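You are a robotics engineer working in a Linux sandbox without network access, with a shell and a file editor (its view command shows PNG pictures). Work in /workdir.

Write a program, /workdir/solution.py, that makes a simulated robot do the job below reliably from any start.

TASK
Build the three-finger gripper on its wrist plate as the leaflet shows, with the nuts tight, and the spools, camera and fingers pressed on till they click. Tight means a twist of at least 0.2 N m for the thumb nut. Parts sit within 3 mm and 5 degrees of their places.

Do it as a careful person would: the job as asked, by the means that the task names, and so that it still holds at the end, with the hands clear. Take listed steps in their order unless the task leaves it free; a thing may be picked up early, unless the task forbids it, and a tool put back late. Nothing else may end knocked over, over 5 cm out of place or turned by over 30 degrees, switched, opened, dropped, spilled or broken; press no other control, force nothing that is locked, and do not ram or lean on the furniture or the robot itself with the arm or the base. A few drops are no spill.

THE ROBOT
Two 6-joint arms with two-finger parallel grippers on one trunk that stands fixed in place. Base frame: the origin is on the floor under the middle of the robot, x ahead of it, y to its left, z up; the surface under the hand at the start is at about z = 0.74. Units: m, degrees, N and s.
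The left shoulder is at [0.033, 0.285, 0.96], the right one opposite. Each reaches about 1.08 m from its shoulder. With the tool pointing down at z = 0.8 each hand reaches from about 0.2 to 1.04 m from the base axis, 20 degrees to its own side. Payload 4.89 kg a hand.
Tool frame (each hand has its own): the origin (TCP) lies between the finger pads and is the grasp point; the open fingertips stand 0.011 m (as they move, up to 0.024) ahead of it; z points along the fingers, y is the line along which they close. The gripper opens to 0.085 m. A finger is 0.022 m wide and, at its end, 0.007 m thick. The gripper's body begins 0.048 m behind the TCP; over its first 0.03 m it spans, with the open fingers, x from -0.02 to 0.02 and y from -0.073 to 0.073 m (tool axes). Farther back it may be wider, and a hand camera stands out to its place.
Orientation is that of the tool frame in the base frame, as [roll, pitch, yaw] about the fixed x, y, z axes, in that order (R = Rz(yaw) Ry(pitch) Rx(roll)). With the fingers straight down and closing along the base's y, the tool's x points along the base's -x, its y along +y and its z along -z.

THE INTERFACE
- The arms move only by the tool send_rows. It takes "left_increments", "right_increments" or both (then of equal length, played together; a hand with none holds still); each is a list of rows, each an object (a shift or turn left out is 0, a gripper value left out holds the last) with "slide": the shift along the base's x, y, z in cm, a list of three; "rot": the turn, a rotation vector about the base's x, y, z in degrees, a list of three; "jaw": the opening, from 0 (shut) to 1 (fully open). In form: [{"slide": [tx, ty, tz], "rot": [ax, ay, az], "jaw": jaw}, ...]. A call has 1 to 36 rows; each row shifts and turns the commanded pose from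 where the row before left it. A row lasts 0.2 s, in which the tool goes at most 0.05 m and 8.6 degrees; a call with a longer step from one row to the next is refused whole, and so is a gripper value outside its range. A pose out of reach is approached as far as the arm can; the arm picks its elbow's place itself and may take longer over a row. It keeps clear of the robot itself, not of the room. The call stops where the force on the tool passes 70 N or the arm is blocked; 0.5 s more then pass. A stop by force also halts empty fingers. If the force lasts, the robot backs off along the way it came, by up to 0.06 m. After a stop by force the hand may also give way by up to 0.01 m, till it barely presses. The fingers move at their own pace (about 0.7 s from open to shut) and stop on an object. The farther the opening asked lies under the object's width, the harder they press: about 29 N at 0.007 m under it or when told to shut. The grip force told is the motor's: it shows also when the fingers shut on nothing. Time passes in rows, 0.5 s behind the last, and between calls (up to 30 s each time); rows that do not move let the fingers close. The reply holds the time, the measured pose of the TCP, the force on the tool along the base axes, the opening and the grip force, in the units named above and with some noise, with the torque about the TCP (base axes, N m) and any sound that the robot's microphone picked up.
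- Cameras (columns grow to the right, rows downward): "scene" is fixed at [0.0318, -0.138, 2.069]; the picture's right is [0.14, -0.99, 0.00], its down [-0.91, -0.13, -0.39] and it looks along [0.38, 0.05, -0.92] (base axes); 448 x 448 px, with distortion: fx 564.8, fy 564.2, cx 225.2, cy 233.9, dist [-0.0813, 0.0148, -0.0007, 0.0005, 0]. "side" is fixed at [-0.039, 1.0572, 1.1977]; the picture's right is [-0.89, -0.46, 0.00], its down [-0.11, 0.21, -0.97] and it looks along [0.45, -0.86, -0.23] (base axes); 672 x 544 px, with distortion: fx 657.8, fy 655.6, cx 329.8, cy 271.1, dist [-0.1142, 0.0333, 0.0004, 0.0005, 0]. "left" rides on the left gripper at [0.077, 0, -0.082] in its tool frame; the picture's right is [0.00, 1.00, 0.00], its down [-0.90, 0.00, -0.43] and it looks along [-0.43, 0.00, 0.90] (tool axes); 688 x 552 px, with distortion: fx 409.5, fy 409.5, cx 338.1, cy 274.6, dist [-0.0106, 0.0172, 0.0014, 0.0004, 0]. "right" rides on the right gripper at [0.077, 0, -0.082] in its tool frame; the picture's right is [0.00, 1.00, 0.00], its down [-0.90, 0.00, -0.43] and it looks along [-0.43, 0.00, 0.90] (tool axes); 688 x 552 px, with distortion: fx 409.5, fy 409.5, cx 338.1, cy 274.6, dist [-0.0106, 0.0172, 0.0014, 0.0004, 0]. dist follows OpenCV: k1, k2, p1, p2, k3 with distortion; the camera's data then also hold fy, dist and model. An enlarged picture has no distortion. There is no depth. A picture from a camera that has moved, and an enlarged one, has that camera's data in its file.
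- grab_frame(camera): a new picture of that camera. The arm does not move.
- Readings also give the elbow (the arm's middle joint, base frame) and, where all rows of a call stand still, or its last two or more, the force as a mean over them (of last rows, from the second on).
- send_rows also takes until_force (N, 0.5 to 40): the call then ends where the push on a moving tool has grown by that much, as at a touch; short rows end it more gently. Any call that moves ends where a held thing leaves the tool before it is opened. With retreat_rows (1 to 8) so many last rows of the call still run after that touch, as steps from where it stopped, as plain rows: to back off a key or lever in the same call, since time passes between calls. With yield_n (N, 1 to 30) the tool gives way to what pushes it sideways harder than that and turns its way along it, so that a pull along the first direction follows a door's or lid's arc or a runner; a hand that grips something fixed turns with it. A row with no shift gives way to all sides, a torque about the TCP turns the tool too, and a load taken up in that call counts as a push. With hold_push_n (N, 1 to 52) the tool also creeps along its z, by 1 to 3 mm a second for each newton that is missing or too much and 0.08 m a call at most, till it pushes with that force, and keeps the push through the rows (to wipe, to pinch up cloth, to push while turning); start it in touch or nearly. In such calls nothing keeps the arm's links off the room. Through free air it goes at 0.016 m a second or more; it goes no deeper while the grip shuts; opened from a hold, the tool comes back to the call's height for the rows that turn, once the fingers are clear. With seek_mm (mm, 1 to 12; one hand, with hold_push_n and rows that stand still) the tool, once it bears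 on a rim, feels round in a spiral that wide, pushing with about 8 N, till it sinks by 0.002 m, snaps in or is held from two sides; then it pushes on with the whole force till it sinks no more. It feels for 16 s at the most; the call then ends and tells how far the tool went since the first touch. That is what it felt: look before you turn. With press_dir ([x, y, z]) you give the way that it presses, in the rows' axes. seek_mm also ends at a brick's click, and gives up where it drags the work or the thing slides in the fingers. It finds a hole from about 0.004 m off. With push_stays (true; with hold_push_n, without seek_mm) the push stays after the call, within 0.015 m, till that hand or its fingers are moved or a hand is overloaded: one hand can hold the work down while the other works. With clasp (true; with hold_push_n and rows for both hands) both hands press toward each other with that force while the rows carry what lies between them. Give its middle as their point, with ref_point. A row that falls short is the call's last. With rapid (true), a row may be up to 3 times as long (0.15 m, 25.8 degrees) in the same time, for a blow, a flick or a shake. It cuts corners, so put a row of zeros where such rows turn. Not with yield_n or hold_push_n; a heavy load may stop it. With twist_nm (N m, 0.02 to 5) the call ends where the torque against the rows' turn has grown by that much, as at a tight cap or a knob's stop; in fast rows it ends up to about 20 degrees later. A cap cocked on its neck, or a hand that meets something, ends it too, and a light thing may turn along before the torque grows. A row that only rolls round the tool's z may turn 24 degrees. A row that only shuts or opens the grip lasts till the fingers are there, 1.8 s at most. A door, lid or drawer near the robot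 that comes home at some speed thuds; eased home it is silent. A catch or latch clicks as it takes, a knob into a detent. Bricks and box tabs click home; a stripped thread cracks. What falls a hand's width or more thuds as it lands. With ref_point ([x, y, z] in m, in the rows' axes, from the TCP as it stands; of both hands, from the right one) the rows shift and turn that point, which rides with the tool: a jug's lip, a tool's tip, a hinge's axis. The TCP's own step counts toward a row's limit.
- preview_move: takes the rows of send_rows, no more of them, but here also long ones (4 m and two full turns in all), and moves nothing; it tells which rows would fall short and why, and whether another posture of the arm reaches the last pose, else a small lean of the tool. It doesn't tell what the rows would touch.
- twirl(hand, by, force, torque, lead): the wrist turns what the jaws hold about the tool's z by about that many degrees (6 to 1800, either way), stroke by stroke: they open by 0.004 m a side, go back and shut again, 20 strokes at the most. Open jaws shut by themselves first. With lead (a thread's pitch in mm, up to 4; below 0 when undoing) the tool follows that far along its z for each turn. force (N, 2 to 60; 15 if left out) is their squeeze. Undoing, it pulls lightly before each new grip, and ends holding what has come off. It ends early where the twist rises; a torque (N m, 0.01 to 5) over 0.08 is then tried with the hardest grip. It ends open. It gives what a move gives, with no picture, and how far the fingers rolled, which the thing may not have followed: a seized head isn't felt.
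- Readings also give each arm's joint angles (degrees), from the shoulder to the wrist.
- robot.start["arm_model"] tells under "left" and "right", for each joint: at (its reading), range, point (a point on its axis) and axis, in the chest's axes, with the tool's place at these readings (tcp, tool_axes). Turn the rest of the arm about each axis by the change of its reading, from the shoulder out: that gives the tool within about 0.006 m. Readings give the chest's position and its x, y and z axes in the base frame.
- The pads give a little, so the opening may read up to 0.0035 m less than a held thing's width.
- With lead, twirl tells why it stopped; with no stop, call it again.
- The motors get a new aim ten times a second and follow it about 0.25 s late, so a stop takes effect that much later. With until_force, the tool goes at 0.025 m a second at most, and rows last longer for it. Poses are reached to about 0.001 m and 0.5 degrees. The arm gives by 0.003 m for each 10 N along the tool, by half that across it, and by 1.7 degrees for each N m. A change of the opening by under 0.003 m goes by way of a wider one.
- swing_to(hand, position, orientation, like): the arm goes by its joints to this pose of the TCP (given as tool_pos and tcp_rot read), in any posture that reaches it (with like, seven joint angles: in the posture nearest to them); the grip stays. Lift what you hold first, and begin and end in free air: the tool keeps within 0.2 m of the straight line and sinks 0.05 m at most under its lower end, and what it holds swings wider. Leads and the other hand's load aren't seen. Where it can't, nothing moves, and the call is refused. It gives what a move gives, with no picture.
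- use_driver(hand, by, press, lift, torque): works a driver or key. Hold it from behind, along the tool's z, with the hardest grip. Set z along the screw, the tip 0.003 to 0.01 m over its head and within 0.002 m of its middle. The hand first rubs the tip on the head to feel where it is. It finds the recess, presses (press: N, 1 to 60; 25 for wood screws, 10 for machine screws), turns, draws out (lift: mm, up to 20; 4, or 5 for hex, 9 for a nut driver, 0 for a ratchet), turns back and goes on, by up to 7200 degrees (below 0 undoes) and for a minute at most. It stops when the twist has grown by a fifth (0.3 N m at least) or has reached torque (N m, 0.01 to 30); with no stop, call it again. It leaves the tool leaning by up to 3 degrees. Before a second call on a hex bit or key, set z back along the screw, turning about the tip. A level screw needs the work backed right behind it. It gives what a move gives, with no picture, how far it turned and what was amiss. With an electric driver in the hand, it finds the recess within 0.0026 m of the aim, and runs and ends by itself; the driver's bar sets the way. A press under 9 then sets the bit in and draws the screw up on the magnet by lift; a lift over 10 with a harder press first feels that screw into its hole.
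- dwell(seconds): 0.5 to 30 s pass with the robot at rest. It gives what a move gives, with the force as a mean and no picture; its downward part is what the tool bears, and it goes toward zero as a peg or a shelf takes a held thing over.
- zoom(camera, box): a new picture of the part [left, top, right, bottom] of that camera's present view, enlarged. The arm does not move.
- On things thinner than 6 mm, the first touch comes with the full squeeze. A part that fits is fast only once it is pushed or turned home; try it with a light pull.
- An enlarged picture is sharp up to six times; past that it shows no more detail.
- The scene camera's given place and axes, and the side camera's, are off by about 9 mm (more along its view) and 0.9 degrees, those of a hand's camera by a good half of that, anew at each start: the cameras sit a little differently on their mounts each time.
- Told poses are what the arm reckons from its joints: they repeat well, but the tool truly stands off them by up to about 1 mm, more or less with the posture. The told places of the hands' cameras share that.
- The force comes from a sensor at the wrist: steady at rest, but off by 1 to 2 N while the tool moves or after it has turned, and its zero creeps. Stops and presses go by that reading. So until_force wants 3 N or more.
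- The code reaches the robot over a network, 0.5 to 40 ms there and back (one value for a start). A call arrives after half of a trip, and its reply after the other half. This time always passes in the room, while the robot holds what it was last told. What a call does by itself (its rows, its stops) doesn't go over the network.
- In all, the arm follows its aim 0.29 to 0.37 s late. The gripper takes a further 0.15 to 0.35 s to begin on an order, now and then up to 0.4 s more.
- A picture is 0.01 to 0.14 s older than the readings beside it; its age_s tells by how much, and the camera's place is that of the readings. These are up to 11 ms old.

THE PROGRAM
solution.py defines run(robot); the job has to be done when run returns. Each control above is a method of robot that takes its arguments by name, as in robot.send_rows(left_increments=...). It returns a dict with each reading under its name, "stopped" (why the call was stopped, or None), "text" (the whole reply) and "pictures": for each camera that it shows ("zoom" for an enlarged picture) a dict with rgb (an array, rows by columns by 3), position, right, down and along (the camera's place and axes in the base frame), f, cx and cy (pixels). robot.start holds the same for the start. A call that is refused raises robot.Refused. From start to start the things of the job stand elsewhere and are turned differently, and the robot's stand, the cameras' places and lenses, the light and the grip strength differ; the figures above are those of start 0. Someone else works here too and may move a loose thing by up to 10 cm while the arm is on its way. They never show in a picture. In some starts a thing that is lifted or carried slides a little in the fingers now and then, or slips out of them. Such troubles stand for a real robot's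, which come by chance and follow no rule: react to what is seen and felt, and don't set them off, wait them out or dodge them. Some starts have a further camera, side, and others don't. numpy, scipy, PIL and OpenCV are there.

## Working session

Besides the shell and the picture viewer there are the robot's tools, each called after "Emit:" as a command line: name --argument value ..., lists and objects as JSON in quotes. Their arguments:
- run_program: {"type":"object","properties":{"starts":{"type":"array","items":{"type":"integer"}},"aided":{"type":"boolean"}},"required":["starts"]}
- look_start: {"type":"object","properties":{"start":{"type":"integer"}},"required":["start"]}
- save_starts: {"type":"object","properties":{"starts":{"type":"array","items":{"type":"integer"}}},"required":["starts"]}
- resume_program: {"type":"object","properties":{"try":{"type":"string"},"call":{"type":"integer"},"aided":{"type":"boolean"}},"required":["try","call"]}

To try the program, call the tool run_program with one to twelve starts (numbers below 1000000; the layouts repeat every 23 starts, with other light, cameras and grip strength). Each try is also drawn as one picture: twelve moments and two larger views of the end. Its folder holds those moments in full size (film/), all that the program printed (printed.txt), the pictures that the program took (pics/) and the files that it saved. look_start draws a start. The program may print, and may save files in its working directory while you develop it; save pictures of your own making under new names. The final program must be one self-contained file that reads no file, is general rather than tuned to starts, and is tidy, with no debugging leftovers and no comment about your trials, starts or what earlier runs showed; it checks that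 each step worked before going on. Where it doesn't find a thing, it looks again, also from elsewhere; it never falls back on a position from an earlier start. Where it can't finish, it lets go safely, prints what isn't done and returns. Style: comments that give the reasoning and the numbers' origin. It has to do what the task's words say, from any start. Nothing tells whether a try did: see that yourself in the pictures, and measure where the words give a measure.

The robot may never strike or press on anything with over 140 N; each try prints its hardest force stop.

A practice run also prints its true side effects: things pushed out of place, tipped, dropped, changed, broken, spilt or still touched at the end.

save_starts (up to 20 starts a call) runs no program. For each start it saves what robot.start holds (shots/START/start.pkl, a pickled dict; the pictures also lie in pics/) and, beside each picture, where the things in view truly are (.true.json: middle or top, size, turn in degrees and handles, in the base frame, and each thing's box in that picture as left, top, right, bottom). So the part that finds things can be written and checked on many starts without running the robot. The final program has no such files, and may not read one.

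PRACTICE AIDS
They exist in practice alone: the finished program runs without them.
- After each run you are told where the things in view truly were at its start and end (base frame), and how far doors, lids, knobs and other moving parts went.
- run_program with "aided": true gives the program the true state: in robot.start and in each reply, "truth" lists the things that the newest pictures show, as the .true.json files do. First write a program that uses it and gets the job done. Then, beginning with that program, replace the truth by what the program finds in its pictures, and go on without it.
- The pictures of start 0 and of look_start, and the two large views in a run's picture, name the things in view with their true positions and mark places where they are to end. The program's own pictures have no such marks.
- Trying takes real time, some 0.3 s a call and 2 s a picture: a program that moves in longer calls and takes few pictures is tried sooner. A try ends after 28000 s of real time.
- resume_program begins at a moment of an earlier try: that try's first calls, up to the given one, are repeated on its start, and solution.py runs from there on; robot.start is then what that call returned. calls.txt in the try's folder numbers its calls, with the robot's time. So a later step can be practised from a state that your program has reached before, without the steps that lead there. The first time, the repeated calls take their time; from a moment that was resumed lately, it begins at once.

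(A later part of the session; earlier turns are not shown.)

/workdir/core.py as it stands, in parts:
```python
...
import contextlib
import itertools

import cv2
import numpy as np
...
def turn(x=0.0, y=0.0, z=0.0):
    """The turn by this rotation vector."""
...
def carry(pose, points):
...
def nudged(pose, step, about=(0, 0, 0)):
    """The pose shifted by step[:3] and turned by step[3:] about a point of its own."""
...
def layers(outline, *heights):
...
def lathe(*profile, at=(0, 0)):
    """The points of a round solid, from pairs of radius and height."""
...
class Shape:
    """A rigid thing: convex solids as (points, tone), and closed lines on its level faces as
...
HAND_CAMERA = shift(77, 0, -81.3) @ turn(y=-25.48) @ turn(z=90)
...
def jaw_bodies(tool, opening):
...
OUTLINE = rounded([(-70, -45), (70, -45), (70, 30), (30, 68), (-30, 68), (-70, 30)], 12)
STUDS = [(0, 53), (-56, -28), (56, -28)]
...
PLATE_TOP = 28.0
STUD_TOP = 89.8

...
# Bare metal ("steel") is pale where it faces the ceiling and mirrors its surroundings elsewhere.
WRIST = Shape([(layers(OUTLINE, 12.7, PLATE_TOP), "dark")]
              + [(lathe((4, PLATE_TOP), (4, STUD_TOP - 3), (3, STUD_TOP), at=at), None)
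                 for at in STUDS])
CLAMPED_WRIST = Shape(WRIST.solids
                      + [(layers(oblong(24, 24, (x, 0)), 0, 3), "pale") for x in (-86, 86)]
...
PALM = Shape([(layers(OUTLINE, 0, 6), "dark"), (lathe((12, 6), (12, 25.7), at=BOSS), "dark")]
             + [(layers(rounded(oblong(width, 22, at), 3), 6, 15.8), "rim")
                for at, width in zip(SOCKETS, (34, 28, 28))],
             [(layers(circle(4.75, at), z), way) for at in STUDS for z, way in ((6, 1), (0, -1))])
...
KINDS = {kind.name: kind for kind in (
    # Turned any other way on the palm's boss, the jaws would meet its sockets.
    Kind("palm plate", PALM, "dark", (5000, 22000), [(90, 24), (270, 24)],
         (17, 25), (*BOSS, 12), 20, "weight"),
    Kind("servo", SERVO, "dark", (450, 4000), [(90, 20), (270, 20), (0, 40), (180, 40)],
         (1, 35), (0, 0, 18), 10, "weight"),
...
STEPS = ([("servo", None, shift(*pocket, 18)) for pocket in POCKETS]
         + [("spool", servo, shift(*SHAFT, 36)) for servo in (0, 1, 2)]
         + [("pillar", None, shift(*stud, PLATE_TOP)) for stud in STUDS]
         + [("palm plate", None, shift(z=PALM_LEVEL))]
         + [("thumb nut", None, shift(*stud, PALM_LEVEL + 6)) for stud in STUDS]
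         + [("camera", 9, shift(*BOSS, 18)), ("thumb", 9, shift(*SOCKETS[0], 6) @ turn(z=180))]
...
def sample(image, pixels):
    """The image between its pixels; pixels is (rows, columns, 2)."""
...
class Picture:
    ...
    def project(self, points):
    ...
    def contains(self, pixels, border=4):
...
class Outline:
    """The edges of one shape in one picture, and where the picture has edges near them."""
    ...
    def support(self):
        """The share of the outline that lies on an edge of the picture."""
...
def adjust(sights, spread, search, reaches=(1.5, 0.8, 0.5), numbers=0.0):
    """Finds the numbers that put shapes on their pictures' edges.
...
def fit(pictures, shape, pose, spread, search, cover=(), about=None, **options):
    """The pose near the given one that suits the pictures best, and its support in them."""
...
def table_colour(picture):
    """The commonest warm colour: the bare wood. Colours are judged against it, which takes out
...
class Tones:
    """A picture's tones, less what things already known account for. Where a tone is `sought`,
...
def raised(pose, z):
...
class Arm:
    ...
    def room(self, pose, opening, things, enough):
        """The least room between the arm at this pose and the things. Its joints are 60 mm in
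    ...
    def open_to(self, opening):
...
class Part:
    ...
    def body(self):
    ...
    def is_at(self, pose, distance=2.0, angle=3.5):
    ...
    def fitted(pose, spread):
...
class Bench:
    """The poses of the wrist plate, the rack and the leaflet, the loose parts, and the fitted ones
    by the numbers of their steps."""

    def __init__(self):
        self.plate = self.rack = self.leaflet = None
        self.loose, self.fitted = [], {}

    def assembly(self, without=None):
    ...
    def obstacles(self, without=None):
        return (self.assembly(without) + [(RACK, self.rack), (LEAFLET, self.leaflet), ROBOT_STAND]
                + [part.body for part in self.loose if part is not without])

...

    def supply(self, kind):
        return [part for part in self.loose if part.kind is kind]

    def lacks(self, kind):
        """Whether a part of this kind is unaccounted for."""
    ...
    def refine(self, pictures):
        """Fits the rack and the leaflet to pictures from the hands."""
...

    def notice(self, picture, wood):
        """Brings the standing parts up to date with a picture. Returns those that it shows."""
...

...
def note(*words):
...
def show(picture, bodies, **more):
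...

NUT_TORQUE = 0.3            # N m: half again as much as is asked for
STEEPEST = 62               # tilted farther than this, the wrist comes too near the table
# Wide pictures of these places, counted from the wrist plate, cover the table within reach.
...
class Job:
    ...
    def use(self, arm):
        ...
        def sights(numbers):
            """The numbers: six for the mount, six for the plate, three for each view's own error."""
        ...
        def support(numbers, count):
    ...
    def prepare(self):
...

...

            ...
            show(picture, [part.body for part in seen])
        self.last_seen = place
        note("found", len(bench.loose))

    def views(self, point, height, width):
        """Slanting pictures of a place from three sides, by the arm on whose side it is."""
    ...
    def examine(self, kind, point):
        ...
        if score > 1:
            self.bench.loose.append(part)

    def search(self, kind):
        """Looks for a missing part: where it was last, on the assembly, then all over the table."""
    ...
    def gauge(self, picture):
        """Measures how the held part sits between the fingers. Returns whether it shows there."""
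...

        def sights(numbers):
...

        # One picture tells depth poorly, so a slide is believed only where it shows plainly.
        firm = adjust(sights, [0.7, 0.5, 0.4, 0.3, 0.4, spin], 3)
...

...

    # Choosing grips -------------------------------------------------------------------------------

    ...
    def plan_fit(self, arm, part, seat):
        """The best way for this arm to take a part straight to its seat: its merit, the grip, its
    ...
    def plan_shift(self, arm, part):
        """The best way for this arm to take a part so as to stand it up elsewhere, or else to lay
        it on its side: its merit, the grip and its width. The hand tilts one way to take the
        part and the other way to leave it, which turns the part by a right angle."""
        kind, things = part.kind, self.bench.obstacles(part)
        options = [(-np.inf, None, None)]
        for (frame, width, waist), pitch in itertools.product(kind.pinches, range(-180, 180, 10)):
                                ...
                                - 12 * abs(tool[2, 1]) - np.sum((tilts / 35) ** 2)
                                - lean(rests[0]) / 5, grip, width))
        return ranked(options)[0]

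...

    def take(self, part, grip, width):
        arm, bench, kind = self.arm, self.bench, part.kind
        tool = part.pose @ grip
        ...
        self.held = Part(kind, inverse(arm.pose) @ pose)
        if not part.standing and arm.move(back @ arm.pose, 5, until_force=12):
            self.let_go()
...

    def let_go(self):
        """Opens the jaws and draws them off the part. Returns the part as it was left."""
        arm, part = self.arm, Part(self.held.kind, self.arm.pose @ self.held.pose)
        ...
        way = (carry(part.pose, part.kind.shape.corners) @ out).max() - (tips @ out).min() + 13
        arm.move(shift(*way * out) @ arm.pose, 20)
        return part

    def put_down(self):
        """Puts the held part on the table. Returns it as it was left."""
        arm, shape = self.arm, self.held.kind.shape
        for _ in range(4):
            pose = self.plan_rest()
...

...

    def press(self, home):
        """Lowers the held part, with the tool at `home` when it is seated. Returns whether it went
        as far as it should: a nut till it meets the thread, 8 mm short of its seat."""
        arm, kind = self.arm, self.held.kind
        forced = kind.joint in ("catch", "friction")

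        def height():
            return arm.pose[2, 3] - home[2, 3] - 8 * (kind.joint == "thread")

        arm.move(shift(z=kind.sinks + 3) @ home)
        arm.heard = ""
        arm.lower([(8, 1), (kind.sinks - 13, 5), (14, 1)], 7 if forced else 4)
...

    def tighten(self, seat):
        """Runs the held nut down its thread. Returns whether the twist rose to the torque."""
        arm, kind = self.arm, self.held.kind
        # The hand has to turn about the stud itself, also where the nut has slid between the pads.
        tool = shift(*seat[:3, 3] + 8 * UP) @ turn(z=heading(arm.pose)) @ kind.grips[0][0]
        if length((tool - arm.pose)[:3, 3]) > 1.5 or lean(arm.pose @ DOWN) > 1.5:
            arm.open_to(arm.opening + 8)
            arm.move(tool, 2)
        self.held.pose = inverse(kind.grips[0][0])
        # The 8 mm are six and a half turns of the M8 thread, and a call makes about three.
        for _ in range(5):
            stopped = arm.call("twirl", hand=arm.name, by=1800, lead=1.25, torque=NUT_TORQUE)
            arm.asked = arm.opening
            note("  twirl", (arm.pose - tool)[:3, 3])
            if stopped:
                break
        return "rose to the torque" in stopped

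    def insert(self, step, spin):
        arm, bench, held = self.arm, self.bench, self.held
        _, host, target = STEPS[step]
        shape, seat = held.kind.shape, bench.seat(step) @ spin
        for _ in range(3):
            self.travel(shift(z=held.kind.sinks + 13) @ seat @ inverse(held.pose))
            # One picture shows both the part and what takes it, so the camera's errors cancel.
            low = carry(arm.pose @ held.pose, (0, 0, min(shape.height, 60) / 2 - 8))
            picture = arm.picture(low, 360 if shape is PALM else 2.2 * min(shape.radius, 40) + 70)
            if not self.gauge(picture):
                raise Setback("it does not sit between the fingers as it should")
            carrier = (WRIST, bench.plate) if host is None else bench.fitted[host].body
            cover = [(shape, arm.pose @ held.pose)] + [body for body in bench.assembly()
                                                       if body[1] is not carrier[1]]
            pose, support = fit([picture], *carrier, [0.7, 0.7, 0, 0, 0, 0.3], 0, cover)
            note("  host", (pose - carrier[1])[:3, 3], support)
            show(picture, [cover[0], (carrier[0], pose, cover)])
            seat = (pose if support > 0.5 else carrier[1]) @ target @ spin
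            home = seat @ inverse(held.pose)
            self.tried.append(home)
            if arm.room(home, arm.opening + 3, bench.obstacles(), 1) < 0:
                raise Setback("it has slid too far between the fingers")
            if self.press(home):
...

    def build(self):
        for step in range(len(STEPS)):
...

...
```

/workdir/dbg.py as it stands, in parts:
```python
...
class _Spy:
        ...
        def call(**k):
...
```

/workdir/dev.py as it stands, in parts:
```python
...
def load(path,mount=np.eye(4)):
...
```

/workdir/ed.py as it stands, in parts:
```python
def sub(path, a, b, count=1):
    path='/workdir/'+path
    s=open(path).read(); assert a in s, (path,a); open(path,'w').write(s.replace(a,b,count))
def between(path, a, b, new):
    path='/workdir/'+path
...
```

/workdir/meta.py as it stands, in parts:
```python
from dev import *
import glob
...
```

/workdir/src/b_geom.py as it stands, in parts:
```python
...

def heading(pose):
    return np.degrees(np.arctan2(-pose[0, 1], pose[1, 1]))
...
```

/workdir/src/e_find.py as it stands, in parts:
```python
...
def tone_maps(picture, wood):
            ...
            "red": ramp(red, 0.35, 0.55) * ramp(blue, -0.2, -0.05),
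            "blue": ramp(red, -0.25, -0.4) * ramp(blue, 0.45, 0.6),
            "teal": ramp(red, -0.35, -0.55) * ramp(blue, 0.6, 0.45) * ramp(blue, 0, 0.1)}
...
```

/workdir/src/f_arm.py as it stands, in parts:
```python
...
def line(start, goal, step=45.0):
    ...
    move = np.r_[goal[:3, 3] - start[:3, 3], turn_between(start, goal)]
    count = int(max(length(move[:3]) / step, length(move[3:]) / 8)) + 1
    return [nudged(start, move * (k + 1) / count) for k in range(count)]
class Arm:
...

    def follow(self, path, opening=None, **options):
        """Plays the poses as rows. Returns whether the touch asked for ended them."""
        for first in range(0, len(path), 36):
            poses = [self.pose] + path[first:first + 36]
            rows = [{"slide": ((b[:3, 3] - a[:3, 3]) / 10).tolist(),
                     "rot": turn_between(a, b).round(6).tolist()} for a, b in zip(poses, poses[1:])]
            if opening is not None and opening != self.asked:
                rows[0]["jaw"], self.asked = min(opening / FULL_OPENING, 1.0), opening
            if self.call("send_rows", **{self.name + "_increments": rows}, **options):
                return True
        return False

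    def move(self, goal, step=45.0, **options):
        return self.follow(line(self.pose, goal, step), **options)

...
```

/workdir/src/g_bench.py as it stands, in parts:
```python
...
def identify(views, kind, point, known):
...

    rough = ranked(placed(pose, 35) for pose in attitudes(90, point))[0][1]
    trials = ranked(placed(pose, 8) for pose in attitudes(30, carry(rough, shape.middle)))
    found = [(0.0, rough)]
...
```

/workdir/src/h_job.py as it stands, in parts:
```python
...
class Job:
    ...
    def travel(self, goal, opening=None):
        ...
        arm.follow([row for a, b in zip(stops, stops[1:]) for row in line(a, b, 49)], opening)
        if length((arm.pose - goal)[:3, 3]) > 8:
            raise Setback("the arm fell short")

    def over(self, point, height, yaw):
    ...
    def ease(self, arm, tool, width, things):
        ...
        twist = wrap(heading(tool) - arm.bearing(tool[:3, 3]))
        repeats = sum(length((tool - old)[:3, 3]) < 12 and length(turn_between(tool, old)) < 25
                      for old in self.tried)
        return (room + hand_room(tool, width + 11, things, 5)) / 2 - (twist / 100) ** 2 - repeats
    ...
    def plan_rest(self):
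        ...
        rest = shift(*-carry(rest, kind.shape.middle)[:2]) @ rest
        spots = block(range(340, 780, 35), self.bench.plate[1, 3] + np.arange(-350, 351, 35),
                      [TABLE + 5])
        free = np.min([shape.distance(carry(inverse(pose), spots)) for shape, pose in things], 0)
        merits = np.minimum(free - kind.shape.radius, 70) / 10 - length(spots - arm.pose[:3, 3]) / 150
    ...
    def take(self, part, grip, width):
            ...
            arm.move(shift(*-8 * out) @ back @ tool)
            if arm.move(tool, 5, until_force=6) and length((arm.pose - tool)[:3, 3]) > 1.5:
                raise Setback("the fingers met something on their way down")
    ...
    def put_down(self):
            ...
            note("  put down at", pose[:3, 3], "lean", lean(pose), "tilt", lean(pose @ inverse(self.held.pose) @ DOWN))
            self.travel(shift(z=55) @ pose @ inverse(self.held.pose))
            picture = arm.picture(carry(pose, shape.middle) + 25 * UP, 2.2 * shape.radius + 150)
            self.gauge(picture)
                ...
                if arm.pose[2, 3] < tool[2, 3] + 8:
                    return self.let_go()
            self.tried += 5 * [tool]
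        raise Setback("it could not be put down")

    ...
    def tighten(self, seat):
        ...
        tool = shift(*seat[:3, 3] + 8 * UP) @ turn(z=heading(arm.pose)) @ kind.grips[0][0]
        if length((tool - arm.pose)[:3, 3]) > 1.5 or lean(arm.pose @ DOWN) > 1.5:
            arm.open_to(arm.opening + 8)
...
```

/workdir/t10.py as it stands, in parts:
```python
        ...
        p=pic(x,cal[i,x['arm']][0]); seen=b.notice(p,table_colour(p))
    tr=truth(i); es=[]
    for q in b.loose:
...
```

```bash
cd /workdir && python3 - <<'E'
from ed import *
sub('src/e_find.py','''ramp(red, -0.25, -0.4) * ramp(blue, 0.45, 0.6)''','''ramp(blue - 0.3 * (light - 0.6).clip(0), 0.29, 0.37)''')
f='src/g_bench.py'
sub(f,'''    rough = ranked(placed(pose, 35) for pose in attitudes(90, point))[0][1]
''','''    likeness, rough = ranked(placed(pose, 35) for pose in attitudes(90, point))[0]
    if likeness < 0.35:
        return 0.0, Part(kind, rough)
''')
f='src/f_arm.py'
between(f,'    def follow(','    def move(','''    def follow(self, path, opening=None, **options):
        """Plays the poses as rows. Returns whether the touch asked for ended them."""
        while path:
            path = line(self.pose, path[0], 49.5) + path[1:]
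            poses, path = [self.pose] + path[:36], path[36:]
            rows = [{"slide": ((b[:3, 3] - a[:3, 3]) / 10).tolist(),
                     "rot": turn_between(a, b).round(6).tolist()} for a, b in zip(poses, poses[1:])]
            if opening is not None and opening != self.asked:
                rows[0]["jaw"], self.asked = min(opening / FULL_OPENING, 1.0), opening
            if self.call("send_rows", **{self.name + "_increments": rows}, **options):
                return True
        return False

''')
sub(f,'length(move[3:]) / 8))','length(move[3:]) / 8.5))')
f='src/h_job.py'
sub(f,'''        if length((arm.pose - goal)[:3, 3]) > 8:
            raise Setback("the arm fell short")
''','''        if not near(arm.pose, goal, 3, 2):
            arm.move(goal)
            if not near(arm.pose, goal, 3, 2):
                raise Setback("the arm fell short")
''')
sub(f,'''sum(length((tool - old)[:3, 3]) < 12 and length(turn_between(tool, old)) < 25
                      for old in self.tried)''','sum(near(tool, old, 12, 25) for old in self.tried)')
sub(f,'''if length((tool - arm.pose)[:3, 3]) > 1.5 or lean(arm.pose @ DOWN) > 1.5:''','if not near(arm.pose, tool, 1.6, 1.5):')
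sub(f,'''and length((arm.pose - tool)[:3, 3]) > 1.5:''','and not near(arm.pose, tool, 1.5, 2):')
sub('src/b_geom.py','''def heading(''','''def near(a, b, distance, angle):
    return length((a - b)[:3, 3]) < distance and length(turn_between(a, b)) < angle


def heading(''')
sub(f,'''        spots = block(range(340, 780, 35), self.bench.plate[1, 3] + np.arange(-350, 351, 35),
                      [TABLE + 5])
''','''        # The table's edge is 280 mm from the plate, and a part might roll.
        spots = self.bench.plate[:3, 3] + block(range(-140, 141, 35), range(-385, 386, 35), [5])
''')
sub(f,'''            self.travel(shift(z=55) @ pose @ inverse(self.held.pose))
''','''            tool = pose @ inverse(self.held.pose)
            self.tried += 5 * [tool]
            self.travel(shift(z=55) @ tool)
''')
sub(f,'''                    return self.let_go()
            self.tried += 5 * [tool]
''','''                    return self.let_go()
''')
E
./build.sh dbg.py && python3 ti.py 011_start23 7
cat > lg.sh <<'E'
#!/bin/bash
# short digest of a run's log
for r in "$@"; do echo "== $r $(tail -1 /workdir/runs/$r/log.txt | cut -d' ' -f1-2)"; grep -e SETBACK -e SHIFT -e SLID -e UNSEEN -e examined -e 'put down' -e ' down ' -e stray -e thud -e pop -e crack -e 'out of reach' -e Error -e 'File ' /workdir/runs/$r/log.txt | sed -e 's/  */ /g' | cut -c1-150 | head -${N:-30}; grep found /workdir/runs/$r/log.txt | grep -v 'found 20'; done
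E
chmod +x lg.sh
```

```text
7 209 servo 1.68 [480.8  269.86 740.  ] h-160.71 l0.00 [0.92 0.92 0.83] [0.88 0.86 0.8 ] 68s
```

Emit:
run_program --starts '[9,12]'

```text
start 9: the program ran to its end; ended at 1253 s after 351 calls; force stops 0; side effects: none; picture: runs/012_start9/film.png
truly, at the start (base frame, m): servo motor middle [0.38, -0.228, 0.762], turned 135.0 degrees; spacer pillar middle [0.389, -0.107, 0.761], turned -160.0 degrees; servo motor middle [0.513, 0.073, 0.762], turned 162.0 degrees; spacer pillar middle [0.637, 0.101, 0.761], turned 27.0 degrees; servo motor middle [0.546, 0.145, 0.762], turned -19.0 degrees; spacer pillar middle [0.344, 0.001, 0.761], turned 79.0 degrees; palm plate middle [0.665, -0.144, 0.753], turned 85.0 degrees; finger tip middle [0.402, -0.032, 0.752], turned 114.0 degrees; finger tip middle [0.721, -0.008, 0.752], turned 12.0 degrees; finger tip middle [0.843, 0.129, 0.752], turned -118.0 degrees; tendon spool middle [0.44, 0.193, 0.746], turned -135.0 degrees; tendon spool middle [0.623, 0.15, 0.746], turned -146.0 degrees; tendon spool middle [0.489, 0.24, 0.746], turned 179.0 degrees; thumb nut middle [0.502, -0.223, 0.751], turned -102.0 degrees; thumb nut middle [0.715, -0.337, 0.751], turned -120.0 degrees; thumb nut middle [0.505, -0.47, 0.751], turned -40.0 degrees
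truly, at the end (base frame, m): servo motor middle [0.557, -0.131, 0.78], turned -90.0 degrees; spacer pillar middle [0.529, -0.043, 0.789], turned 125.0 degrees; servo motor middle [0.557, -0.069, 0.78], turned -90.0 degrees; spacer pillar middle [0.61, -0.099, 0.789], turned 12.0 degrees; servo motor middle [0.557, -0.1, 0.78], turned -90.0 degrees; spacer pillar middle [0.529, -0.155, 0.789], turned 79.0 degrees; palm plate middle [0.569, -0.1, 0.823], turned -90.0 degrees; finger tip middle [0.526, -0.1, 0.906], turned 99.0 degrees; finger tip middle [0.585, -0.064, 0.906], turned 12.0 degrees; finger tip middle [0.585, -0.136, 0.906], turned -129.0 degrees; tendon spool middle [0.566, -0.069, 0.8], turned -120.0 degrees; tendon spool middle [0.566, -0.131, 0.8], turned -146.0 degrees; tendon spool middle [0.566, -0.1, 0.8], turned 165.0 degrees; thumb nut middle [0.61, -0.1, 0.827], turned 122.0 degrees; thumb nut middle [0.529, -0.044, 0.827], turned -109.0 degrees; thumb nut middle [0.529, -0.156, 0.827], turned -15.0 degrees
palm plate: it does not sit between the fingers as it should
palm plate: it is not where it was seen
The gripper is built.

start 12: the program ran to its end; ended at 716 s after 291 calls; force stops 0; side effects: none; picture: runs/012_start12/film.png
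truly, at the start (base frame, m): servo motor middle [0.517, -0.267, 0.762], turned -37.0 degrees; spacer pillar middle [0.653, 0.188, 0.761], turned 154.0 degrees; servo motor middle [0.804, 0.123, 0.762], turned -68.0 degrees; spacer pillar middle [0.649, -0.221, 0.761], turned 96.0 degrees; servo motor middle [0.556, 0.072, 0.762], turned -173.0 degrees; spacer pillar middle [0.794, 0.031, 0.761], turned -85.0 degrees; palm plate middle [0.789, -0.184, 0.753], turned 57.0 degrees; finger tip middle [0.946, 0.123, 0.752], turned 102.0 degrees; finger tip middle [0.693, 0.22, 0.752], turned -79.0 degrees; finger tip middle [0.862, -0.026, 0.752], turned -151.0 degrees; tendon spool middle [0.65, 0.066, 0.746], turned 68.0 degrees; tendon spool middle [0.998, 0.231, 0.746], turned -4.0 degrees; tendon spool middle [0.811, -0.03, 0.746], turned 39.0 degrees; thumb nut middle [0.665, -0.271, 0.751], turned 114.0 degrees; thumb nut middle [0.505, -0.152, 0.751], turned 30.0 degrees; thumb nut middle [0.647, -0.168, 0.751], turned 5.0 degrees
truly, at the end (base frame, m): servo motor middle [0.707, -0.081, 0.78], turned -90.0 degrees; spacer pillar middle [0.76, -0.05, 0.789], turned 139.0 degrees; servo motor middle [0.707, -0.019, 0.78], turned -90.0 degrees; spacer pillar middle [0.679, 0.006, 0.789], turned 66.0 degrees; servo motor middle [0.707, -0.05, 0.78], turned -90.0 degrees; spacer pillar middle [0.679, -0.106, 0.789], turned 155.0 degrees; palm plate middle [0.719, -0.05, 0.823], turned -90.0 degrees; finger tip middle [0.946, 0.123, 0.752], turned 102.0 degrees; finger tip middle [0.693, 0.22, 0.752], turned -79.0 degrees; finger tip middle [0.862, -0.026, 0.752], turned -151.0 degrees; tendon spool middle [0.716, -0.05, 0.8], turned 53.0 degrees; tendon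 spool middle [0.716, -0.081, 0.8], turned -37.0 degrees; tendon spool middle [0.716, -0.019, 0.8], turned 84.0 degrees; thumb nut middle [0.665, -0.271, 0.751], turned 114.0 degrees; thumb nut middle [0.76, -0.05, 0.827], turned 94.0 degrees; thumb nut middle [0.647, -0.168, 0.751], turned 5.0 degrees
thumb nut: it is stuck
thumb nut: it is stuck
thumb nut: it is stuck
thumb nut: it is stuck
thumb nut: it is stuck
thumb nut: it is stuck
thumb nut: it is stuck
thumb nut: it is stuck
thumb nut: it is stuck
Stopped: the thumb nut could not be fitted
Not fitted: thumb nut, thumb nut, thumb nut, camera, thumb, finger, finger, finger tip, finger tip, finger tip
```

```bash
cd /workdir; N=9 ./lg.sh 012_start9 012_start12; sed -e 's/  */ /g' runs/012_start12/log.txt | grep -A12 -m1 'thumb nut' | cut -c1-130; cat > tab.py <<'E'
import sys,re
for r in sys.argv[1:]:
    row=''
    for l in open(f'/workdir/runs/{r}/log.txt'):
        l=re.sub(r' +',' ',l.strip()).replace('[ ','[').replace(' ]',']'); t=l.split('] ',1)[-1]; v=re.findall(r'\[([^\]]*)\]',t)
        f=lambda s,idx: ' '.join('%.1f'%float(s.split()[i]) for i in idx)
        if ' merit ' in t: print(row); row=l.split()[0]+' '+t.split(' [')[0].replace('right','R').replace('left','L')
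        elif t.startswith('in hand'): row+=' | firm '+f(v[0],(0,1,2,4))+' slid '+f(v[1],(0,2,4))+' s '+v[2]
        elif t.startswith('host'): row+=' h '+t.split()[-1]
        elif t.split()[0] in('touch','seek','push'): row+=' | %s '%t[:2]+f(v[0],(2,))
        elif t.startswith('seen'): row+=' | seen '+f(v[0],(2,))+' '+t.split()[-1]
        elif 'snap' in t: row+=' SNAP'
    print(row)
E
python3 tab.py 012_start9
```

```text
== 012_start9 [350 1246]
[56 103] servo right [ 379.27 -227.88 740. ] merit 11.45 width 40 yaw -45.46 tilt 10.00 SHIFT
[61 114] put down at [ 591.8 -379.76 740. ] lean 0.00 tilt 9.80
[65 125] down [ 0.24 -0.57 0.73] [ 0.31 0.31 -0.08]
[75 144] examined servo [ 584.02 -379. 752. ] 1.75 [ 591.87 -380.07 740. ] 0.00
[166 341] in hand [ 0.21 0.34 0.13 -0.18 -0.14 -0.25] [-2. 0.31 3.03 -0.23 -4.78 -0.03] [0.3 0.32] SLID
[166 341] SETBACK it does not sit between the fingers as it should [ 561.48 -100.14 879.38]
[166 341] put down at [566.76 185.99 740. ] lean 0.00 tilt 0.21
[168 347] in hand [ 0.12 0.24 0.33 -0.08 -0.11 -0.22] [-2.34 -0.15 -0.05 0.02 -8.09 0.96] [0.3 0.34] SLID
[170 353] down [-0.41 0.06 0.57] [-0.03 -0.1 -0.24]
== 012_start12 [290 710]
[58 116] servo left [ 516.7 -267.03 740. ] merit 11.83 width 40 yaw -36.98 tilt 10.00 SHIFT
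[63 125] put down at [566.92 -15.4 740. ] lean 0.00 tilt 9.84
[67 135] down [ 0.16 -0.02 0.35] [-0.11 -0.32 0.19]
[78 162] examined servo [558.02 -22.26 752. ] 1.78 [566.92 -15.97 740.6 ] 0.10
[114 249] spool left [998.3 231.3 740. ] merit 7.35 width 24 yaw -0.00 tilt 20.00 SHIFT
[120 267] put down at [741.92 124.6 740. ] lean 0.00 tilt 19.97
[124 276] down [-0.08 -0.09 0.55] [-0.04 0.1 -0.03]
[134 294] examined spool [741.21 124.18 752. ] 1.49 [741.92 124.01 740. ] 0.00
[211 600] stray support 0.87
[195 419] thumb nut right [ 504.93 -152. 740. ] merit 7.34 width 25.50 yaw 15.00 tilt 0.00 
[197 424] at hover: off [-0.17 0.12 0. ] open 11.00 
[202 433] in hand [ 0. 0.17 -0.16 0.06 0.24 0. ] [ 0.19 0.14 -0.47 0.03 0.43 0. ] [0.83 0.82] 
[202 433] host [0.13 0.05 0. ] 0.90
[204 437] touch [-0.02 -0.48 8.13] [ 0.02 0.28 -0.12]
[205 504] > twirl ['fingers rolled: 1120.0', 'strokes: 7']
[205 504] twirl [-0.16 -0.56 -2.24]
[206 568] > twirl ['fingers rolled: 900.0', 'strokes: 6']
[206 568] twirl [-0.06 0.14 -3.94]
[207 594] > twirl ['fingers rolled: 140.0', 'strokes: 3', 'stopped: it turns too hard, or the strokes slip, at about 0.29 N m']
[207 594] twirl [-0.06 0.74 -4.64]
[209 595] seen [0.08 0.19 0.5 ] [-0.01 -0.14 -0. ] 0.86
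[209 595] thumb nut right [760.03 -50.15 816.48] merit 6.58 width 25.50 yaw 0.01 tilt 0.13 

[32 servo R | firm 0.1 0.8 -0.6 0.1 slid 0.2 -0.7 0.0 s 0.9 0.89 h 0.95 | to 0.9 | seen 0.6 0.89
[44 servo R | firm 0.3 -0.1 -0.3 0.2 slid 0.4 -0.4 0.2 s 0.98 0.98 h 0.97 | to 0.2 | seen 0.5 0.92
[56 servo R | firm 0.3 -0.3 -0.5 0.5 slid 0.3 -0.6 0.6 s 0.98 0.98
[75 servo R | firm 0.4 0.0 -0.3 0.1 slid 0.5 -0.4 0.1 s 0.96 0.96 h 0.85 | to 0.5 | seen 0.5 0.94
[87 spool R | firm -0.2 -0.5 -0.7 -0.3 slid 0.1 -1.2 -0.4 s 0.88 0.89 h 0.94 SNAP | to -0.2 | seen 0.8 0.95
[99 spool R | firm 0.2 0.3 -0.2 0.0 slid 0.4 -0.5 0.2 s 0.88 0.88 h 0.85 SNAP | to 0.4 | seen 0.9 0.95
[111 spool R | firm 0.3 -0.1 -0.3 -0.0 slid 0.5 -0.6 0.1 s 0.89 0.89 h 0.96 SNAP | to 0.1 | seen 0.7 0.93
[123 pillar R | firm 0.1 -0.3 -0.4 0.1 slid 0.3 -0.7 0.0 s 0.94 0.94 h 0.89 | to 0.8 | seen 1.3 0.87
[135 pillar R | firm 0.8 0.4 -0.2 0.1 slid 0.9 -0.4 0.0 s 0.97 0.97 h 0.90 | to 0.3 | seen 0.7 0.98
[147 pillar R | firm 0.6 0.3 -0.4 0.1 slid 0.8 -0.6 0.0 s 0.97 0.97 h 0.87 | to 0.3 | seen 1.2 0.98
[159 palm plate R | firm 0.2 0.3 0.1 -0.1 slid -2.0 3.0 -4.8 s 0.3 0.32 | firm 0.1 0.2 0.3 -0.1 slid -2.3 -0.1 -8.1 s 0.3 0.34
[181 palm plate L
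[191 palm plate L | firm 0.0 0.6 0.3 -0.0 slid 0.0 0.3 -0.1 s 0.84 0.84 h 0.93 | to -0.0 | seen 0.1 0.83
[203 thumb nut L | firm 0.1 -0.2 -0.1 0.1 slid 0.2 -0.2 0.1 s 0.82 0.82 h 0.81 | to 7.7 | seen 0.3 0.89
[217 thumb nut R | firm -0.3 0.4 -0.2 0.1 slid -0.2 -0.3 0.1 s 0.84 0.84 h 0.90 | to 8.2 | seen -0.0 0.92
[232 thumb nut R | firm 0.2 0.4 -0.1 0.1 slid 0.3 -0.3 0.4 s 0.83 0.84 h 0.86 | to 8.1 | seen 0.1 0.91
[246 camera R | firm 0.4 -0.3 -0.3 -0.1 slid 0.4 -0.3 -0.1 s 0.98 0.98 h 0.91 | to 6.1 SNAP | se 0.2 | seen 0.7 0.99
[259 thumb R | firm -0.0 -0.3 -0.3 0.1 slid 0.2 -0.7 0.0 s 0.92 0.93 h 0.82 SNAP | to 1.0 | seen 2.2 0.85
[271 thumb R | firm -0.1 -0.1 1.0 -0.4 slid -0.6 1.7 -0.2 s 0.92 0.92 h 0.82 SNAP | to 1.4 | seen 1.2 0.86
[284 finger R | firm -0.5 0.4 -0.2 -0.1 slid -0.2 -0.8 -0.1 s 0.94 0.88 h 0.82 SNAP | to 0.6 | seen 0.2 0.91
[296 finger R | firm -0.4 0.5 -0.2 -0.2 slid 0.3 -1.2 -0.2 s 0.92 0.86 h 0.83 SNAP | to 0.1 | seen 1.1 0.90
[308 finger tip R | firm -0.1 0.1 -0.5 0.1 slid -0.2 -0.4 0.8 s 0.94 0.94 h 0.85 | to 0.4 | pu 0.5 | seen 0.7 0.96
[321 finger tip R | firm 0.2 -0.4 -0.6 0.2 slid 1.1 -1.6 -1.8 s 1. 1. h 0.88 | to 12.9 | se 1.9 | pu 1.9 | seen 0.8 1.00
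[335 finger tip L | firm 1.7 -0.5 -0.7 0.5 slid 1.7 -0.8 1.1 s 1. 1. h 0.87 | to 12.3 | se 0.9 | pu 0.8 | seen 0.8 1.00
```

```bash
cd /workdir && grep -h error runs/012*/log.txt | tr '\n' ' '; python3 tab.py 012_start12 | head -15 | cut -c1-140; for r in 009_start2 012_start9; do ls -l --time-style=+%s runs/$r/state_* | awk '{if(p)printf "%d ", $6-p; p=$6} END{print ""}'; done; grep -h 'stopped: ' runs/012_start9/log.txt | cut -c1-140; python3 mont.py tmp/m.jpg 3 0.55 runs/012_start9/ov_168* runs/012_start9/ov_19[89]* runs/012_start9/ov_271*
```

```text
[11 21] error [0.   0.   0.68] [24 46] error [-0.42 -0.49  0.12] [11 22] error [ 0.    0.   -0.07] [24 46] error [ 0.32  0.1  -0.19] 
[32 servo R | firm 0.4 -0.3 -0.6 0.3 slid 0.5 -0.8 0.3 s 0.9 0.9 h 0.93 | to 0.4 | seen 1.0 0.78
[44 servo L | firm -0.1 -0.1 -0.2 0.3 slid -0.1 -0.1 0.4 s 0.96 0.96 h 0.92 | to 8.1 | se 0.5 | seen 0.3 0.91
[58 servo L | firm -0.2 -0.1 -0.1 0.2 slid -0.2 -0.1 0.3 s 0.94 0.94
[78 servo R | firm 0.1 -0.4 0.0 0.1 slid 0.0 0.1 0.2 s 0.91 0.91 h 0.82 | to 0.7 | seen 0.7 0.89
[90 spool R | firm -0.2 -0.0 -0.2 0.1 slid -0.0 -0.5 0.2 s 0.88 0.88 h 0.89 SNAP | to 0.6 | seen 0.8 0.92
[102 spool R | firm 0.5 0.3 -0.1 0.1 slid 0.6 -0.3 0.2 s 0.86 0.87 h 0.77 SNAP | to 0.1 | seen 0.5 0.92
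[114 spool L | firm 0.6 0.1 -0.1 0.1 slid 0.9 -0.4 0.4 s 0.9 0.9
[134 spool L | firm 0.2 -0.5 -0.2 -0.0 slid 0.3 -0.4 0.1 s 0.89 0.89 h 0.85 SNAP | to 0.2 | seen 0.8 0.95
[146 pillar L | firm 0.0 -0.2 -0.4 0.2 slid 0.2 -0.7 0.1 s 0.96 0.96 h 0.93 | to 0.7 | seen 0.7 0.77
[158 pillar L | firm 0.4 0.1 -0.6 0.2 slid 0.6 -0.8 0.1 s 0.97 0.97 h 0.88 | to 0.5 | seen 0.9 0.99
[170 pillar L | firm 0.1 0.0 -0.5 0.1 slid 0.2 -0.8 0.1 s 0.95 0.96 h 0.96 | to 0.3 | seen 0.8 0.94
[182 palm plate R | firm -0.3 0.2 -0.2 -0.1 slid -0.3 -0.2 -0.1 s 0.82 0.82 h 0.95 | to -0.2 | seen -0.1 0.79
[195 thumb nut R | firm 0.0 0.2 -0.2 0.2 slid 0.2 -0.5 0.4 s 0.83 0.82 h 0.90 | to 8.1 | seen 0.5 0.86
[209 thumb nut R | seen 0.2 0.87
33 34 32 36 29 29 30 35 33 85 248 230 291 36 29 27 36 88 73 
26 24 154 27 25 29 32 33 30 319 276 288 267 36 71 36 36 43 45 
[215 684]      > twirl ['fingers rolled: 294.0', 'strokes: 4', 'stopped: the twist at the wrist rose to the torque asked for']
[230 876]      > twirl ['fingers rolled: 202.0', 'strokes: 4', 'stopped: the twist at the wrist rose to the torque asked for']
[244 1063]      > twirl ['fingers rolled: 233.0', 'strokes: 4', 'stopped: the twist at the wrist rose to the torque asked for']
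```

View /workdir/tmp/m.jpg

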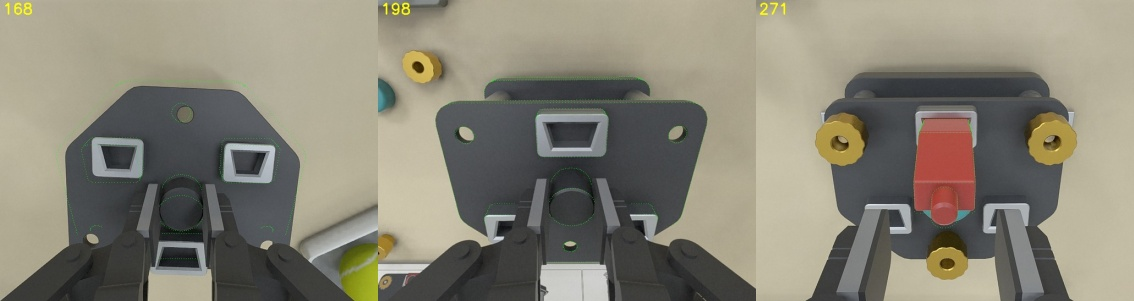

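```bash
cd /workdir && cat > tmp/p.py <<'E'
import sys; sys.path.insert(0,'/workdir')
from ex import *
M=metas('012_start9'); m=[x for x in M if x['call']==168][0]
Z=sorted(glob.glob(f'/workdir/runs/012_start9/pics/*_zoom.png'),key=lambda s:int(s.split('/')[-1].split('_')[0]))
p=mpic(m); mount=inverse(p.told)@p.pose; tool=p.told@inverse(HAND_CAMERA); held=inverse(tool)@m['bodies'][0][1]
for f in (Z[m['zoom']-2],Z[m['zoom']-1]):
    q=load(f[:-4],mount); t=q.told@inverse(HAND_CAMERA); q.jaws=jaw_bodies(t,24); pads=carry(inverse(held),(0,0,15))
    for a in (-24,-16,-8,0):
        S=lambda n:[(q,PALM,t@nudged(held,n,pads),())]
        n=adjust(S,[4,.5,4,.3,15,1],9,(4,2.5,1.5,.8,.5),a*np.eye(6)[4]); print(a,n,Outline(*S(n)[0]).support())
E
python3 tmp/p.py; sed -n '160,168p' runs/012_start9/calls.txt | cut -c1-200
```

```text
-24 [  0.66   0.22   0.68  -0.19 -16.09   2.33] 0.7808734741535721
-16 [  0.66   0.22   0.69  -0.19 -16.09   2.33] 0.7807607325780563
-8 [  0.66   0.22   0.69  -0.19 -16.09   2.33] 0.7807248832465093
0 [-1.68  0.26  2.56 -0.27 -5.89 -0.2 ] 0.33288389765800946
-24 [  0.76   0.24   0.61  -0.2  -16.17   2.26] 0.8439659426628621
-16 [  0.76   0.24   0.61  -0.19 -16.17   2.26] 0.8439669278508578
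-8 [  0.76   0.24   0.61  -0.2  -16.17   2.26] 0.8449492143743407
0 [-1.63 -0.05  0.64  0.04 -9.69  1.06] 0.36673591402606315
160 327.4 s send_rows
161 327.4 s zoom
162 328.5 s send_rows
163 330.8 s send_rows
164 332.7 s send_rows
165 340.9 s send_rows
166 340.9 s zoom
167 347.0 s send_rows
168 347.1 s zoom
```

```bash
cd /workdir && python3 - <<'E'
from ed import *
sub('src/a_head.py','import itertools\n','import itertools\nimport re\n')
f='src/c_parts.py'
between(f,'WRIST = Shape(','CLAMPED_WRIST','''WRIST = Shape([(layers(OUTLINE, 12.4, PLATE_TOP - 0.4), "dark")]        # less its bevels
              + [(lathe((4, PLATE_TOP - 0.4), (4, STUD_TOP - 3), (3, STUD_TOP), at=at), None)
                 for at in STUDS])
''')
sub(f,'STUD_TOP = 89.8','STUD_TOP = 89.4')
f='src/g_bench.py'
sub(f,'''the loose parts, and the fitted ones
    by the numbers of their steps."""''','''the loose parts, the fitted ones by
    the numbers of their steps, and whatever else stands about."""''')
sub(f,'self.loose, self.fitted = [], {}','self.loose, self.fitted, self.clutter = [], {}, []')
sub(f,'''                + [part.body for part in self.loose if part is not without])''','''                + self.clutter + [part.body for part in self.loose if part is not without])''')
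sub(f,'''    def notice(self''','''    def map_clutter(self, survey):
        """Notes the large things beside the kit, as blocks as high as a dish with a ball in it."""
        xs, ys = np.arange(-240, 331, 10), np.arange(-640, 641, 10)
        cells = self.plate[:3, 3] + block(xs, ys, [0])
        taken = np.zeros(len(cells), bool)
        for picture, wood in survey:
            tones, pixels = Tones(picture, wood, self.obstacles()), picture.project(cells)
            strange = sample(tones.maps["any"] * (tones.floor == TABLE), pixels[None])[0]
            taken |= (strange > 0.7) & picture.contains(pixels)
        labels, count = ndimage.label(ndimage.binary_opening(taken.reshape(len(xs), len(ys))))
        for label in range(1, count + 1):
            patch = cells[labels.ravel() == label]
            if len(patch) > 20 and length(patch.mean(0) - self.plate[:3, 3]) > 380:
                self.clutter.append((Shape([(layers(patch[:, :2], TABLE, TABLE + 75), None)],
                                           spacing=10), np.eye(4)))

    def notice(self''')
sub(f,'''    def supply(self''','''    def add(self, part):
        self.loose = [part] + [other for other in self.loose
                               if length(other.middle - part.middle) > 10]

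    def supply(self''')
f='src/h_job.py'
sub(f,'''        self.last_seen = place
        note("found", len(bench.loose))''','''        bench.map_clutter(survey)
        self.last_seen = place
        note("found", len(bench.loose), "clutter", [(c.middle - place)[:2].round() for c, _ in bench.clutter])''')
sub(f,'self.bench.loose.append(part)','self.bench.add(part)')
between(f,"        # One picture tells depth poorly","    # Choosing grips",'''        def support(numbers):
            return Outline(*sights(numbers)[0]).support()

        firm = adjust(sights, [0.7, 0.5, 0.4, 0.3, 0.4, spin], 3)
        slid = max((adjust(sights, [4, 0.5, 4, 0.3, 10, spin], 9, (4, 2.5, 1.5, 0.8, 0.5),
                           swing * np.eye(6)[4]) for swing in (0, -18, 18)),
                   key=lambda numbers: support(numbers) - abs(numbers[4]) / 300)
        # One picture tells depth poorly, so a slide is believed only where it shows plainly.
        plain = support(slid) > support(firm) and length(slid[:3]) + abs(slid[4]) / 3 > 2.2
        note("  in hand", firm, slid, np.array([support(firm), support(slid)]), "SLID" * int(plain))
        numbers = slid if plain else firm
        if support(numbers) < 0.45:
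            return False
        held.pose = nudged(held.pose, numbers, pads)
        return True

    def sight(self, kind, seat):
        """The part of that kind that sits on the seat or short of it, if one shows there. Unless
        the view from where the hand is shows it seated, it is looked at from three sides."""
        shape, cover = kind.shape, self.bench.assembly()
        middle, width = carry(seat, shape.middle), 2.2 * shape.radius + 70

        def found(pictures, sideways, tilt):
            spread = [sideways, sideways, 4, tilt, tilt, 0 if kind.round else 1]
            pose, support = max((fit(pictures, shape, shift(z=height) @ seat, spread, 0, cover,
                                     reaches=(2.5, 1.5, 0.8, 0.5)) for height in (0, 4, 8, 12)),
                                key=lambda trial: trial[1])
            note("  seen", (pose - seat)[:3, 3], turn_between(seat, pose), support)
            show(pictures[0], [(shape, pose, cover)])
            return Part(kind, pose) if support > 0.6 else None

        part = found([self.arm.picture(middle, width)], 0.3, 0.5)
        if part and part.is_at(seat):
            return part
        return found(list(self.views(middle, 110, width)), 1, 3)

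''')
sub(f,'''    def take(self, part, grip, width):
''','''    def take(self, part, grip, width, lift):
''')
sub(f,'if not part.standing and arm.move(back @ arm.pose, 5, until_force=12):','''# A part that has fallen may be wedged in.
        if lift and not part.standing and arm.move(back @ arm.pose, 5, until_force=12):''')
sub(f,'''        """Opens the jaws and draws them off the part. Returns the part as it was left."""''','''        """Opens the jaws and draws them off the part."""''')
sub(f,''' @ arm.pose, 20)
        return part
''',''' @ arm.pose, 20)
''')
sub(f,'''        arm, shape = self.arm, self.held.kind.shape
        for _ in range(4):''','''        arm, kind, shape = self.arm, self.held.kind, self.held.kind.shape
        for _ in range(4):''')
sub(f,'''                    return self.let_go()
''','''                    self.let_go()
                    return Part(kind, pose)
''')
sub(f,'''        arm.move(shift(z=kind.sinks + 3) @ home)
''','')
sub(f,'''    def press(self, home):
        """Lowers the held part, with the tool at `home` when it is seated. Returns whether it went
        as far as it should: a nut till it meets the thread, 8 mm short of its seat."""
        arm, kind = self.arm, self.held.kind
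''','''    def press(self, seat):
        """Lowers the held part into its seat. Returns whether it went as far as it should, which
        for a nut is to the start of the thread."""
        arm, kind, home = self.arm, self.held.kind, seat @ inverse(self.held.pose)
''')
sub(f,'- 8 * (kind.joint','- THREAD * (kind.joint')
between(f,'    def tighten(','    def build(','''    def tighten(self, seat):
        """Runs the held nut down its thread. Returns whether it took the twist that is asked for."""
        arm, grip = self.arm, self.held.kind.grips[0][0]
        # The hand has to turn about the stud itself, also where the nut has slid between the pads.
        nut = shift(*seat[:2, 3], (arm.pose @ self.held.pose)[2, 3]) @ turn(z=heading(arm.pose))
        if not near(arm.pose, nut @ grip, 1.6, 1.5):
            arm.open_to(arm.opening + 8)
            arm.move(nut @ grip, 2)
        self.held.pose = inverse(grip)
        # The nut has six and a half turns to go, and a call makes about three.
        for _ in range(6):
            why = arm.call("twirl", hand=arm.name, by=1800, lead=PITCH, torque=1.5 * TIGHT)
            arm.asked = arm.opening
            note("  twirl", (arm.pose - nut @ grip)[:3, 3])
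            # A weak grip slips first; the twist at which it did is told.
            slipped = re.search(r"about ([\\d.]+) N m", why)
            if "rose to the torque" in why or slipped and float(slipped[1]) >= 1.1 * TIGHT:
                return True
        return False

    def line_up(self, step, spin):
        """Brings the held part to just above its seat, and returns the seat as it is seen."""
        arm, bench, held = self.arm, self.bench, self.held
        shape, (_, host, target) = held.kind.shape, STEPS[step]
        home = bench.seat(step) @ spin @ inverse(held.pose)
        self.tried.append(home)
        self.travel(shift(z=held.kind.sinks + 13) @ home)
        # One picture shows both the part and what takes it, so the camera's errors cancel.
        low = carry(arm.pose @ held.pose, (0, 0, min(shape.height, 60) / 2 - 8))
        picture = arm.picture(low, 360 if shape is PALM else 2.2 * min(shape.radius, 40) + 70)
        if not self.gauge(picture):
            show(picture, [(shape, arm.pose @ held.pose)])
            raise Setback("it does not sit between the fingers as it should")
        carrier, known = (WRIST, bench.plate) if host is None else bench.fitted[host].body
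        cover = [body for body in bench.assembly() if body[1] is not known]
        cover.append((shape, arm.pose @ held.pose))
        seen, support = fit([picture], carrier, known, [0.7, 0.7, 0, 0, 0, 0.3], 0, cover)
        note("  host", (seen - known)[:3, 3], support)
        show(picture, [cover[-1], (carrier, seen, cover)])
        seat = (seen if support > 0.5 else known) @ target @ spin
        home = seat @ inverse(held.pose)
        if arm.room(home, arm.opening + 3, bench.obstacles(), 1) < 0:
            raise Setback("it has slid too far between the fingers")
        arm.move(shift(z=held.kind.sinks + 3) @ home)
        return seat

    def insert(self, step, spin, begun):
        for attempt in range(3):
            seat = self.bench.seat(step) if begun and not attempt else self.line_up(step, spin)
            if self.press(seat):
                self.fast = self.held.kind.joint != "thread" or self.tighten(seat)
                self.let_go()
                return
        raise Setback("it does not go into its place")

    def choose(self, parts, seat):
        """Picks an arm, a part and a plan. One that has fallen may lie in the way, so it comes
        first; and changing arms takes time."""
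        for choice in ([part for part in parts if not part.standing], parts):
            pairs = list(itertools.product((self.right, self.left), choice))
            for plans in ((self.plan_fit(*pair, seat) for pair in pairs),
                          (self.plan_shift(*pair) for pair in pairs)):
                options = ranked((merit + 3 * (arm is self.arm), arm, part, *plan)
                                 for (merit, *plan), (arm, part) in zip(plans, pairs))
                if options and options[0][0] > -np.inf:
                    return options[0][1:]
        raise Setback("the fingers cannot get at it" if parts else "it is nowhere to be seen")

    def advance(self, kind, step):
        """Fits a part of that kind or, where none can be fitted as it lies, puts one ready."""
        bench, seat = self.bench, self.bench.seat(step)
        if bench.lacks(kind):
            self.search(kind)
        arm, part, grip, width, spin = self.choose(bench.supply(kind), seat)
        note(kind.name, arm.name, part.pose[:3, 3], "merit", "width", width, "yaw", heading(part.pose @ grip), "tilt", lean(part.pose @ grip @ DOWN), "SHIFT" * (spin is None))
        begun = spin is not None and part.is_at(raised(seat, part.pose[2, 3]))
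        self.use(arm)
        self.take(part, grip, width, lift=not begun)
        if spin is None:
            bench.add(self.put_down())
        else:
            self.insert(step, spin, begun)

    def step(self, step):
        """Does one of the leaflet's steps, and sees that it is done."""
        bench, kind = self.bench, KINDS[STEPS[step][0]]
        seat = bench.seat(step)
        self.fast, self.tried = kind.joint == "weight", []
        for _ in range(10):
            try:
                if self.held:
                    self.put_down()
                self.advance(kind, step)
            except Setback as why:
                print(f"{kind.name}: {why}")
                note("  SETBACK", why, self.arm.pose[:3, 3])
                if isinstance(why, Dropped) and self.held:
                    self.let_go()
            if not self.held and length((self.last_seen - seat[:3, 3])[:2]) < 25:
                part = self.sight(kind, seat)
                if part and self.fast and part.is_at(seat):
                    bench.fitted[step] = Part(kind, seat)
                    return
                if part:
                    bench.add(part)
        raise Setback(f"the {kind.name} could not be fitted")

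''')
sub(f,'''NUT_TORQUE = 0.3            # N m: half again as much as is asked for
''','''TIGHT = 0.2                 # N m, as the task asks
PITCH = 1.25                # of the M8 studs
THREAD = 8.0                # a nut that is put on meets the thread this far above its seat
''')
sub(f,'options = [(-np.inf, None, None)]','options = [(-np.inf, None, None, None)]')
sub(f,'/ 5, grip, width))','/ 5, grip, width, None))')
sub(f,'''it on its side: its merit, the grip and its width. The hand tilts one way to take the
        part and the other way to leave it, which turns the part by a right angle."""''','''it on its side: its merit, the grip, its width and None. The hand tilts one way to take
        the part and the other way to leave it, which turns the part by a right angle."""''')
sub('t10.py',"    tr=truth(i)","    b.refine([pic(x,cal[i,x['arm']][0]) for x in r if x['tag']=='survey']); b.map_clutter([(p,table_colour(p)) for p in [pic(x,cal[i,x['arm']][0]) for x in r if x['tag']=='survey']]); print([((c.corners.min(0)-b.plate[:3,3])[:2].round(),np.ptp(c.corners,axis=0)[:2]) for c,_ in b.clutter])\n    tr=truth(i)")
E
./build.sh dbg.py && python3 t10.py 0 2 5 9 11 12 2>&1 | sed 's/array//g' | cut -c1-220; python3 -m pyflakes core.py 2>&1 | head
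```

```text
[(([ 30., 470.]), ([120., 120.])), (([  80., -640.]), ([120., 100.]))]
0 20 lacks [] (np.float64(10.7), 'palm plate') 4.3
[(([ 20., 420.]), ([120., 120.])), (([  80., -620.]), ([90., 80.]))]
2 20 lacks [] (np.float64(11.4), 'palm plate') 4.5
[(([  0., 440.]), ([100., 110.])), (([  80., -640.]), ([ 90., 100.]))]
5 20 lacks [] (np.float64(10.9), 'palm plate') 4.0
[(([-30., 450.]), ([110., 120.])), (([  80., -620.]), ([60., 80.]))]
9 20 lacks [] (np.float64(11.0), 'palm plate') 4.8
[(([-220.,  430.]), ([100., 100.])), (([  80., -640.]), ([ 90., 100.]))]
11 20 lacks [] (np.float64(12.2), 'palm plate') 4.5
[(([  0., 390.]), ([110., 100.])), (([  80., -640.]), ([ 90., 100.]))]
12 20 lacks [] (np.float64(11.9), 'palm plate') 4.1
python3.13: No module named pyflakes
```

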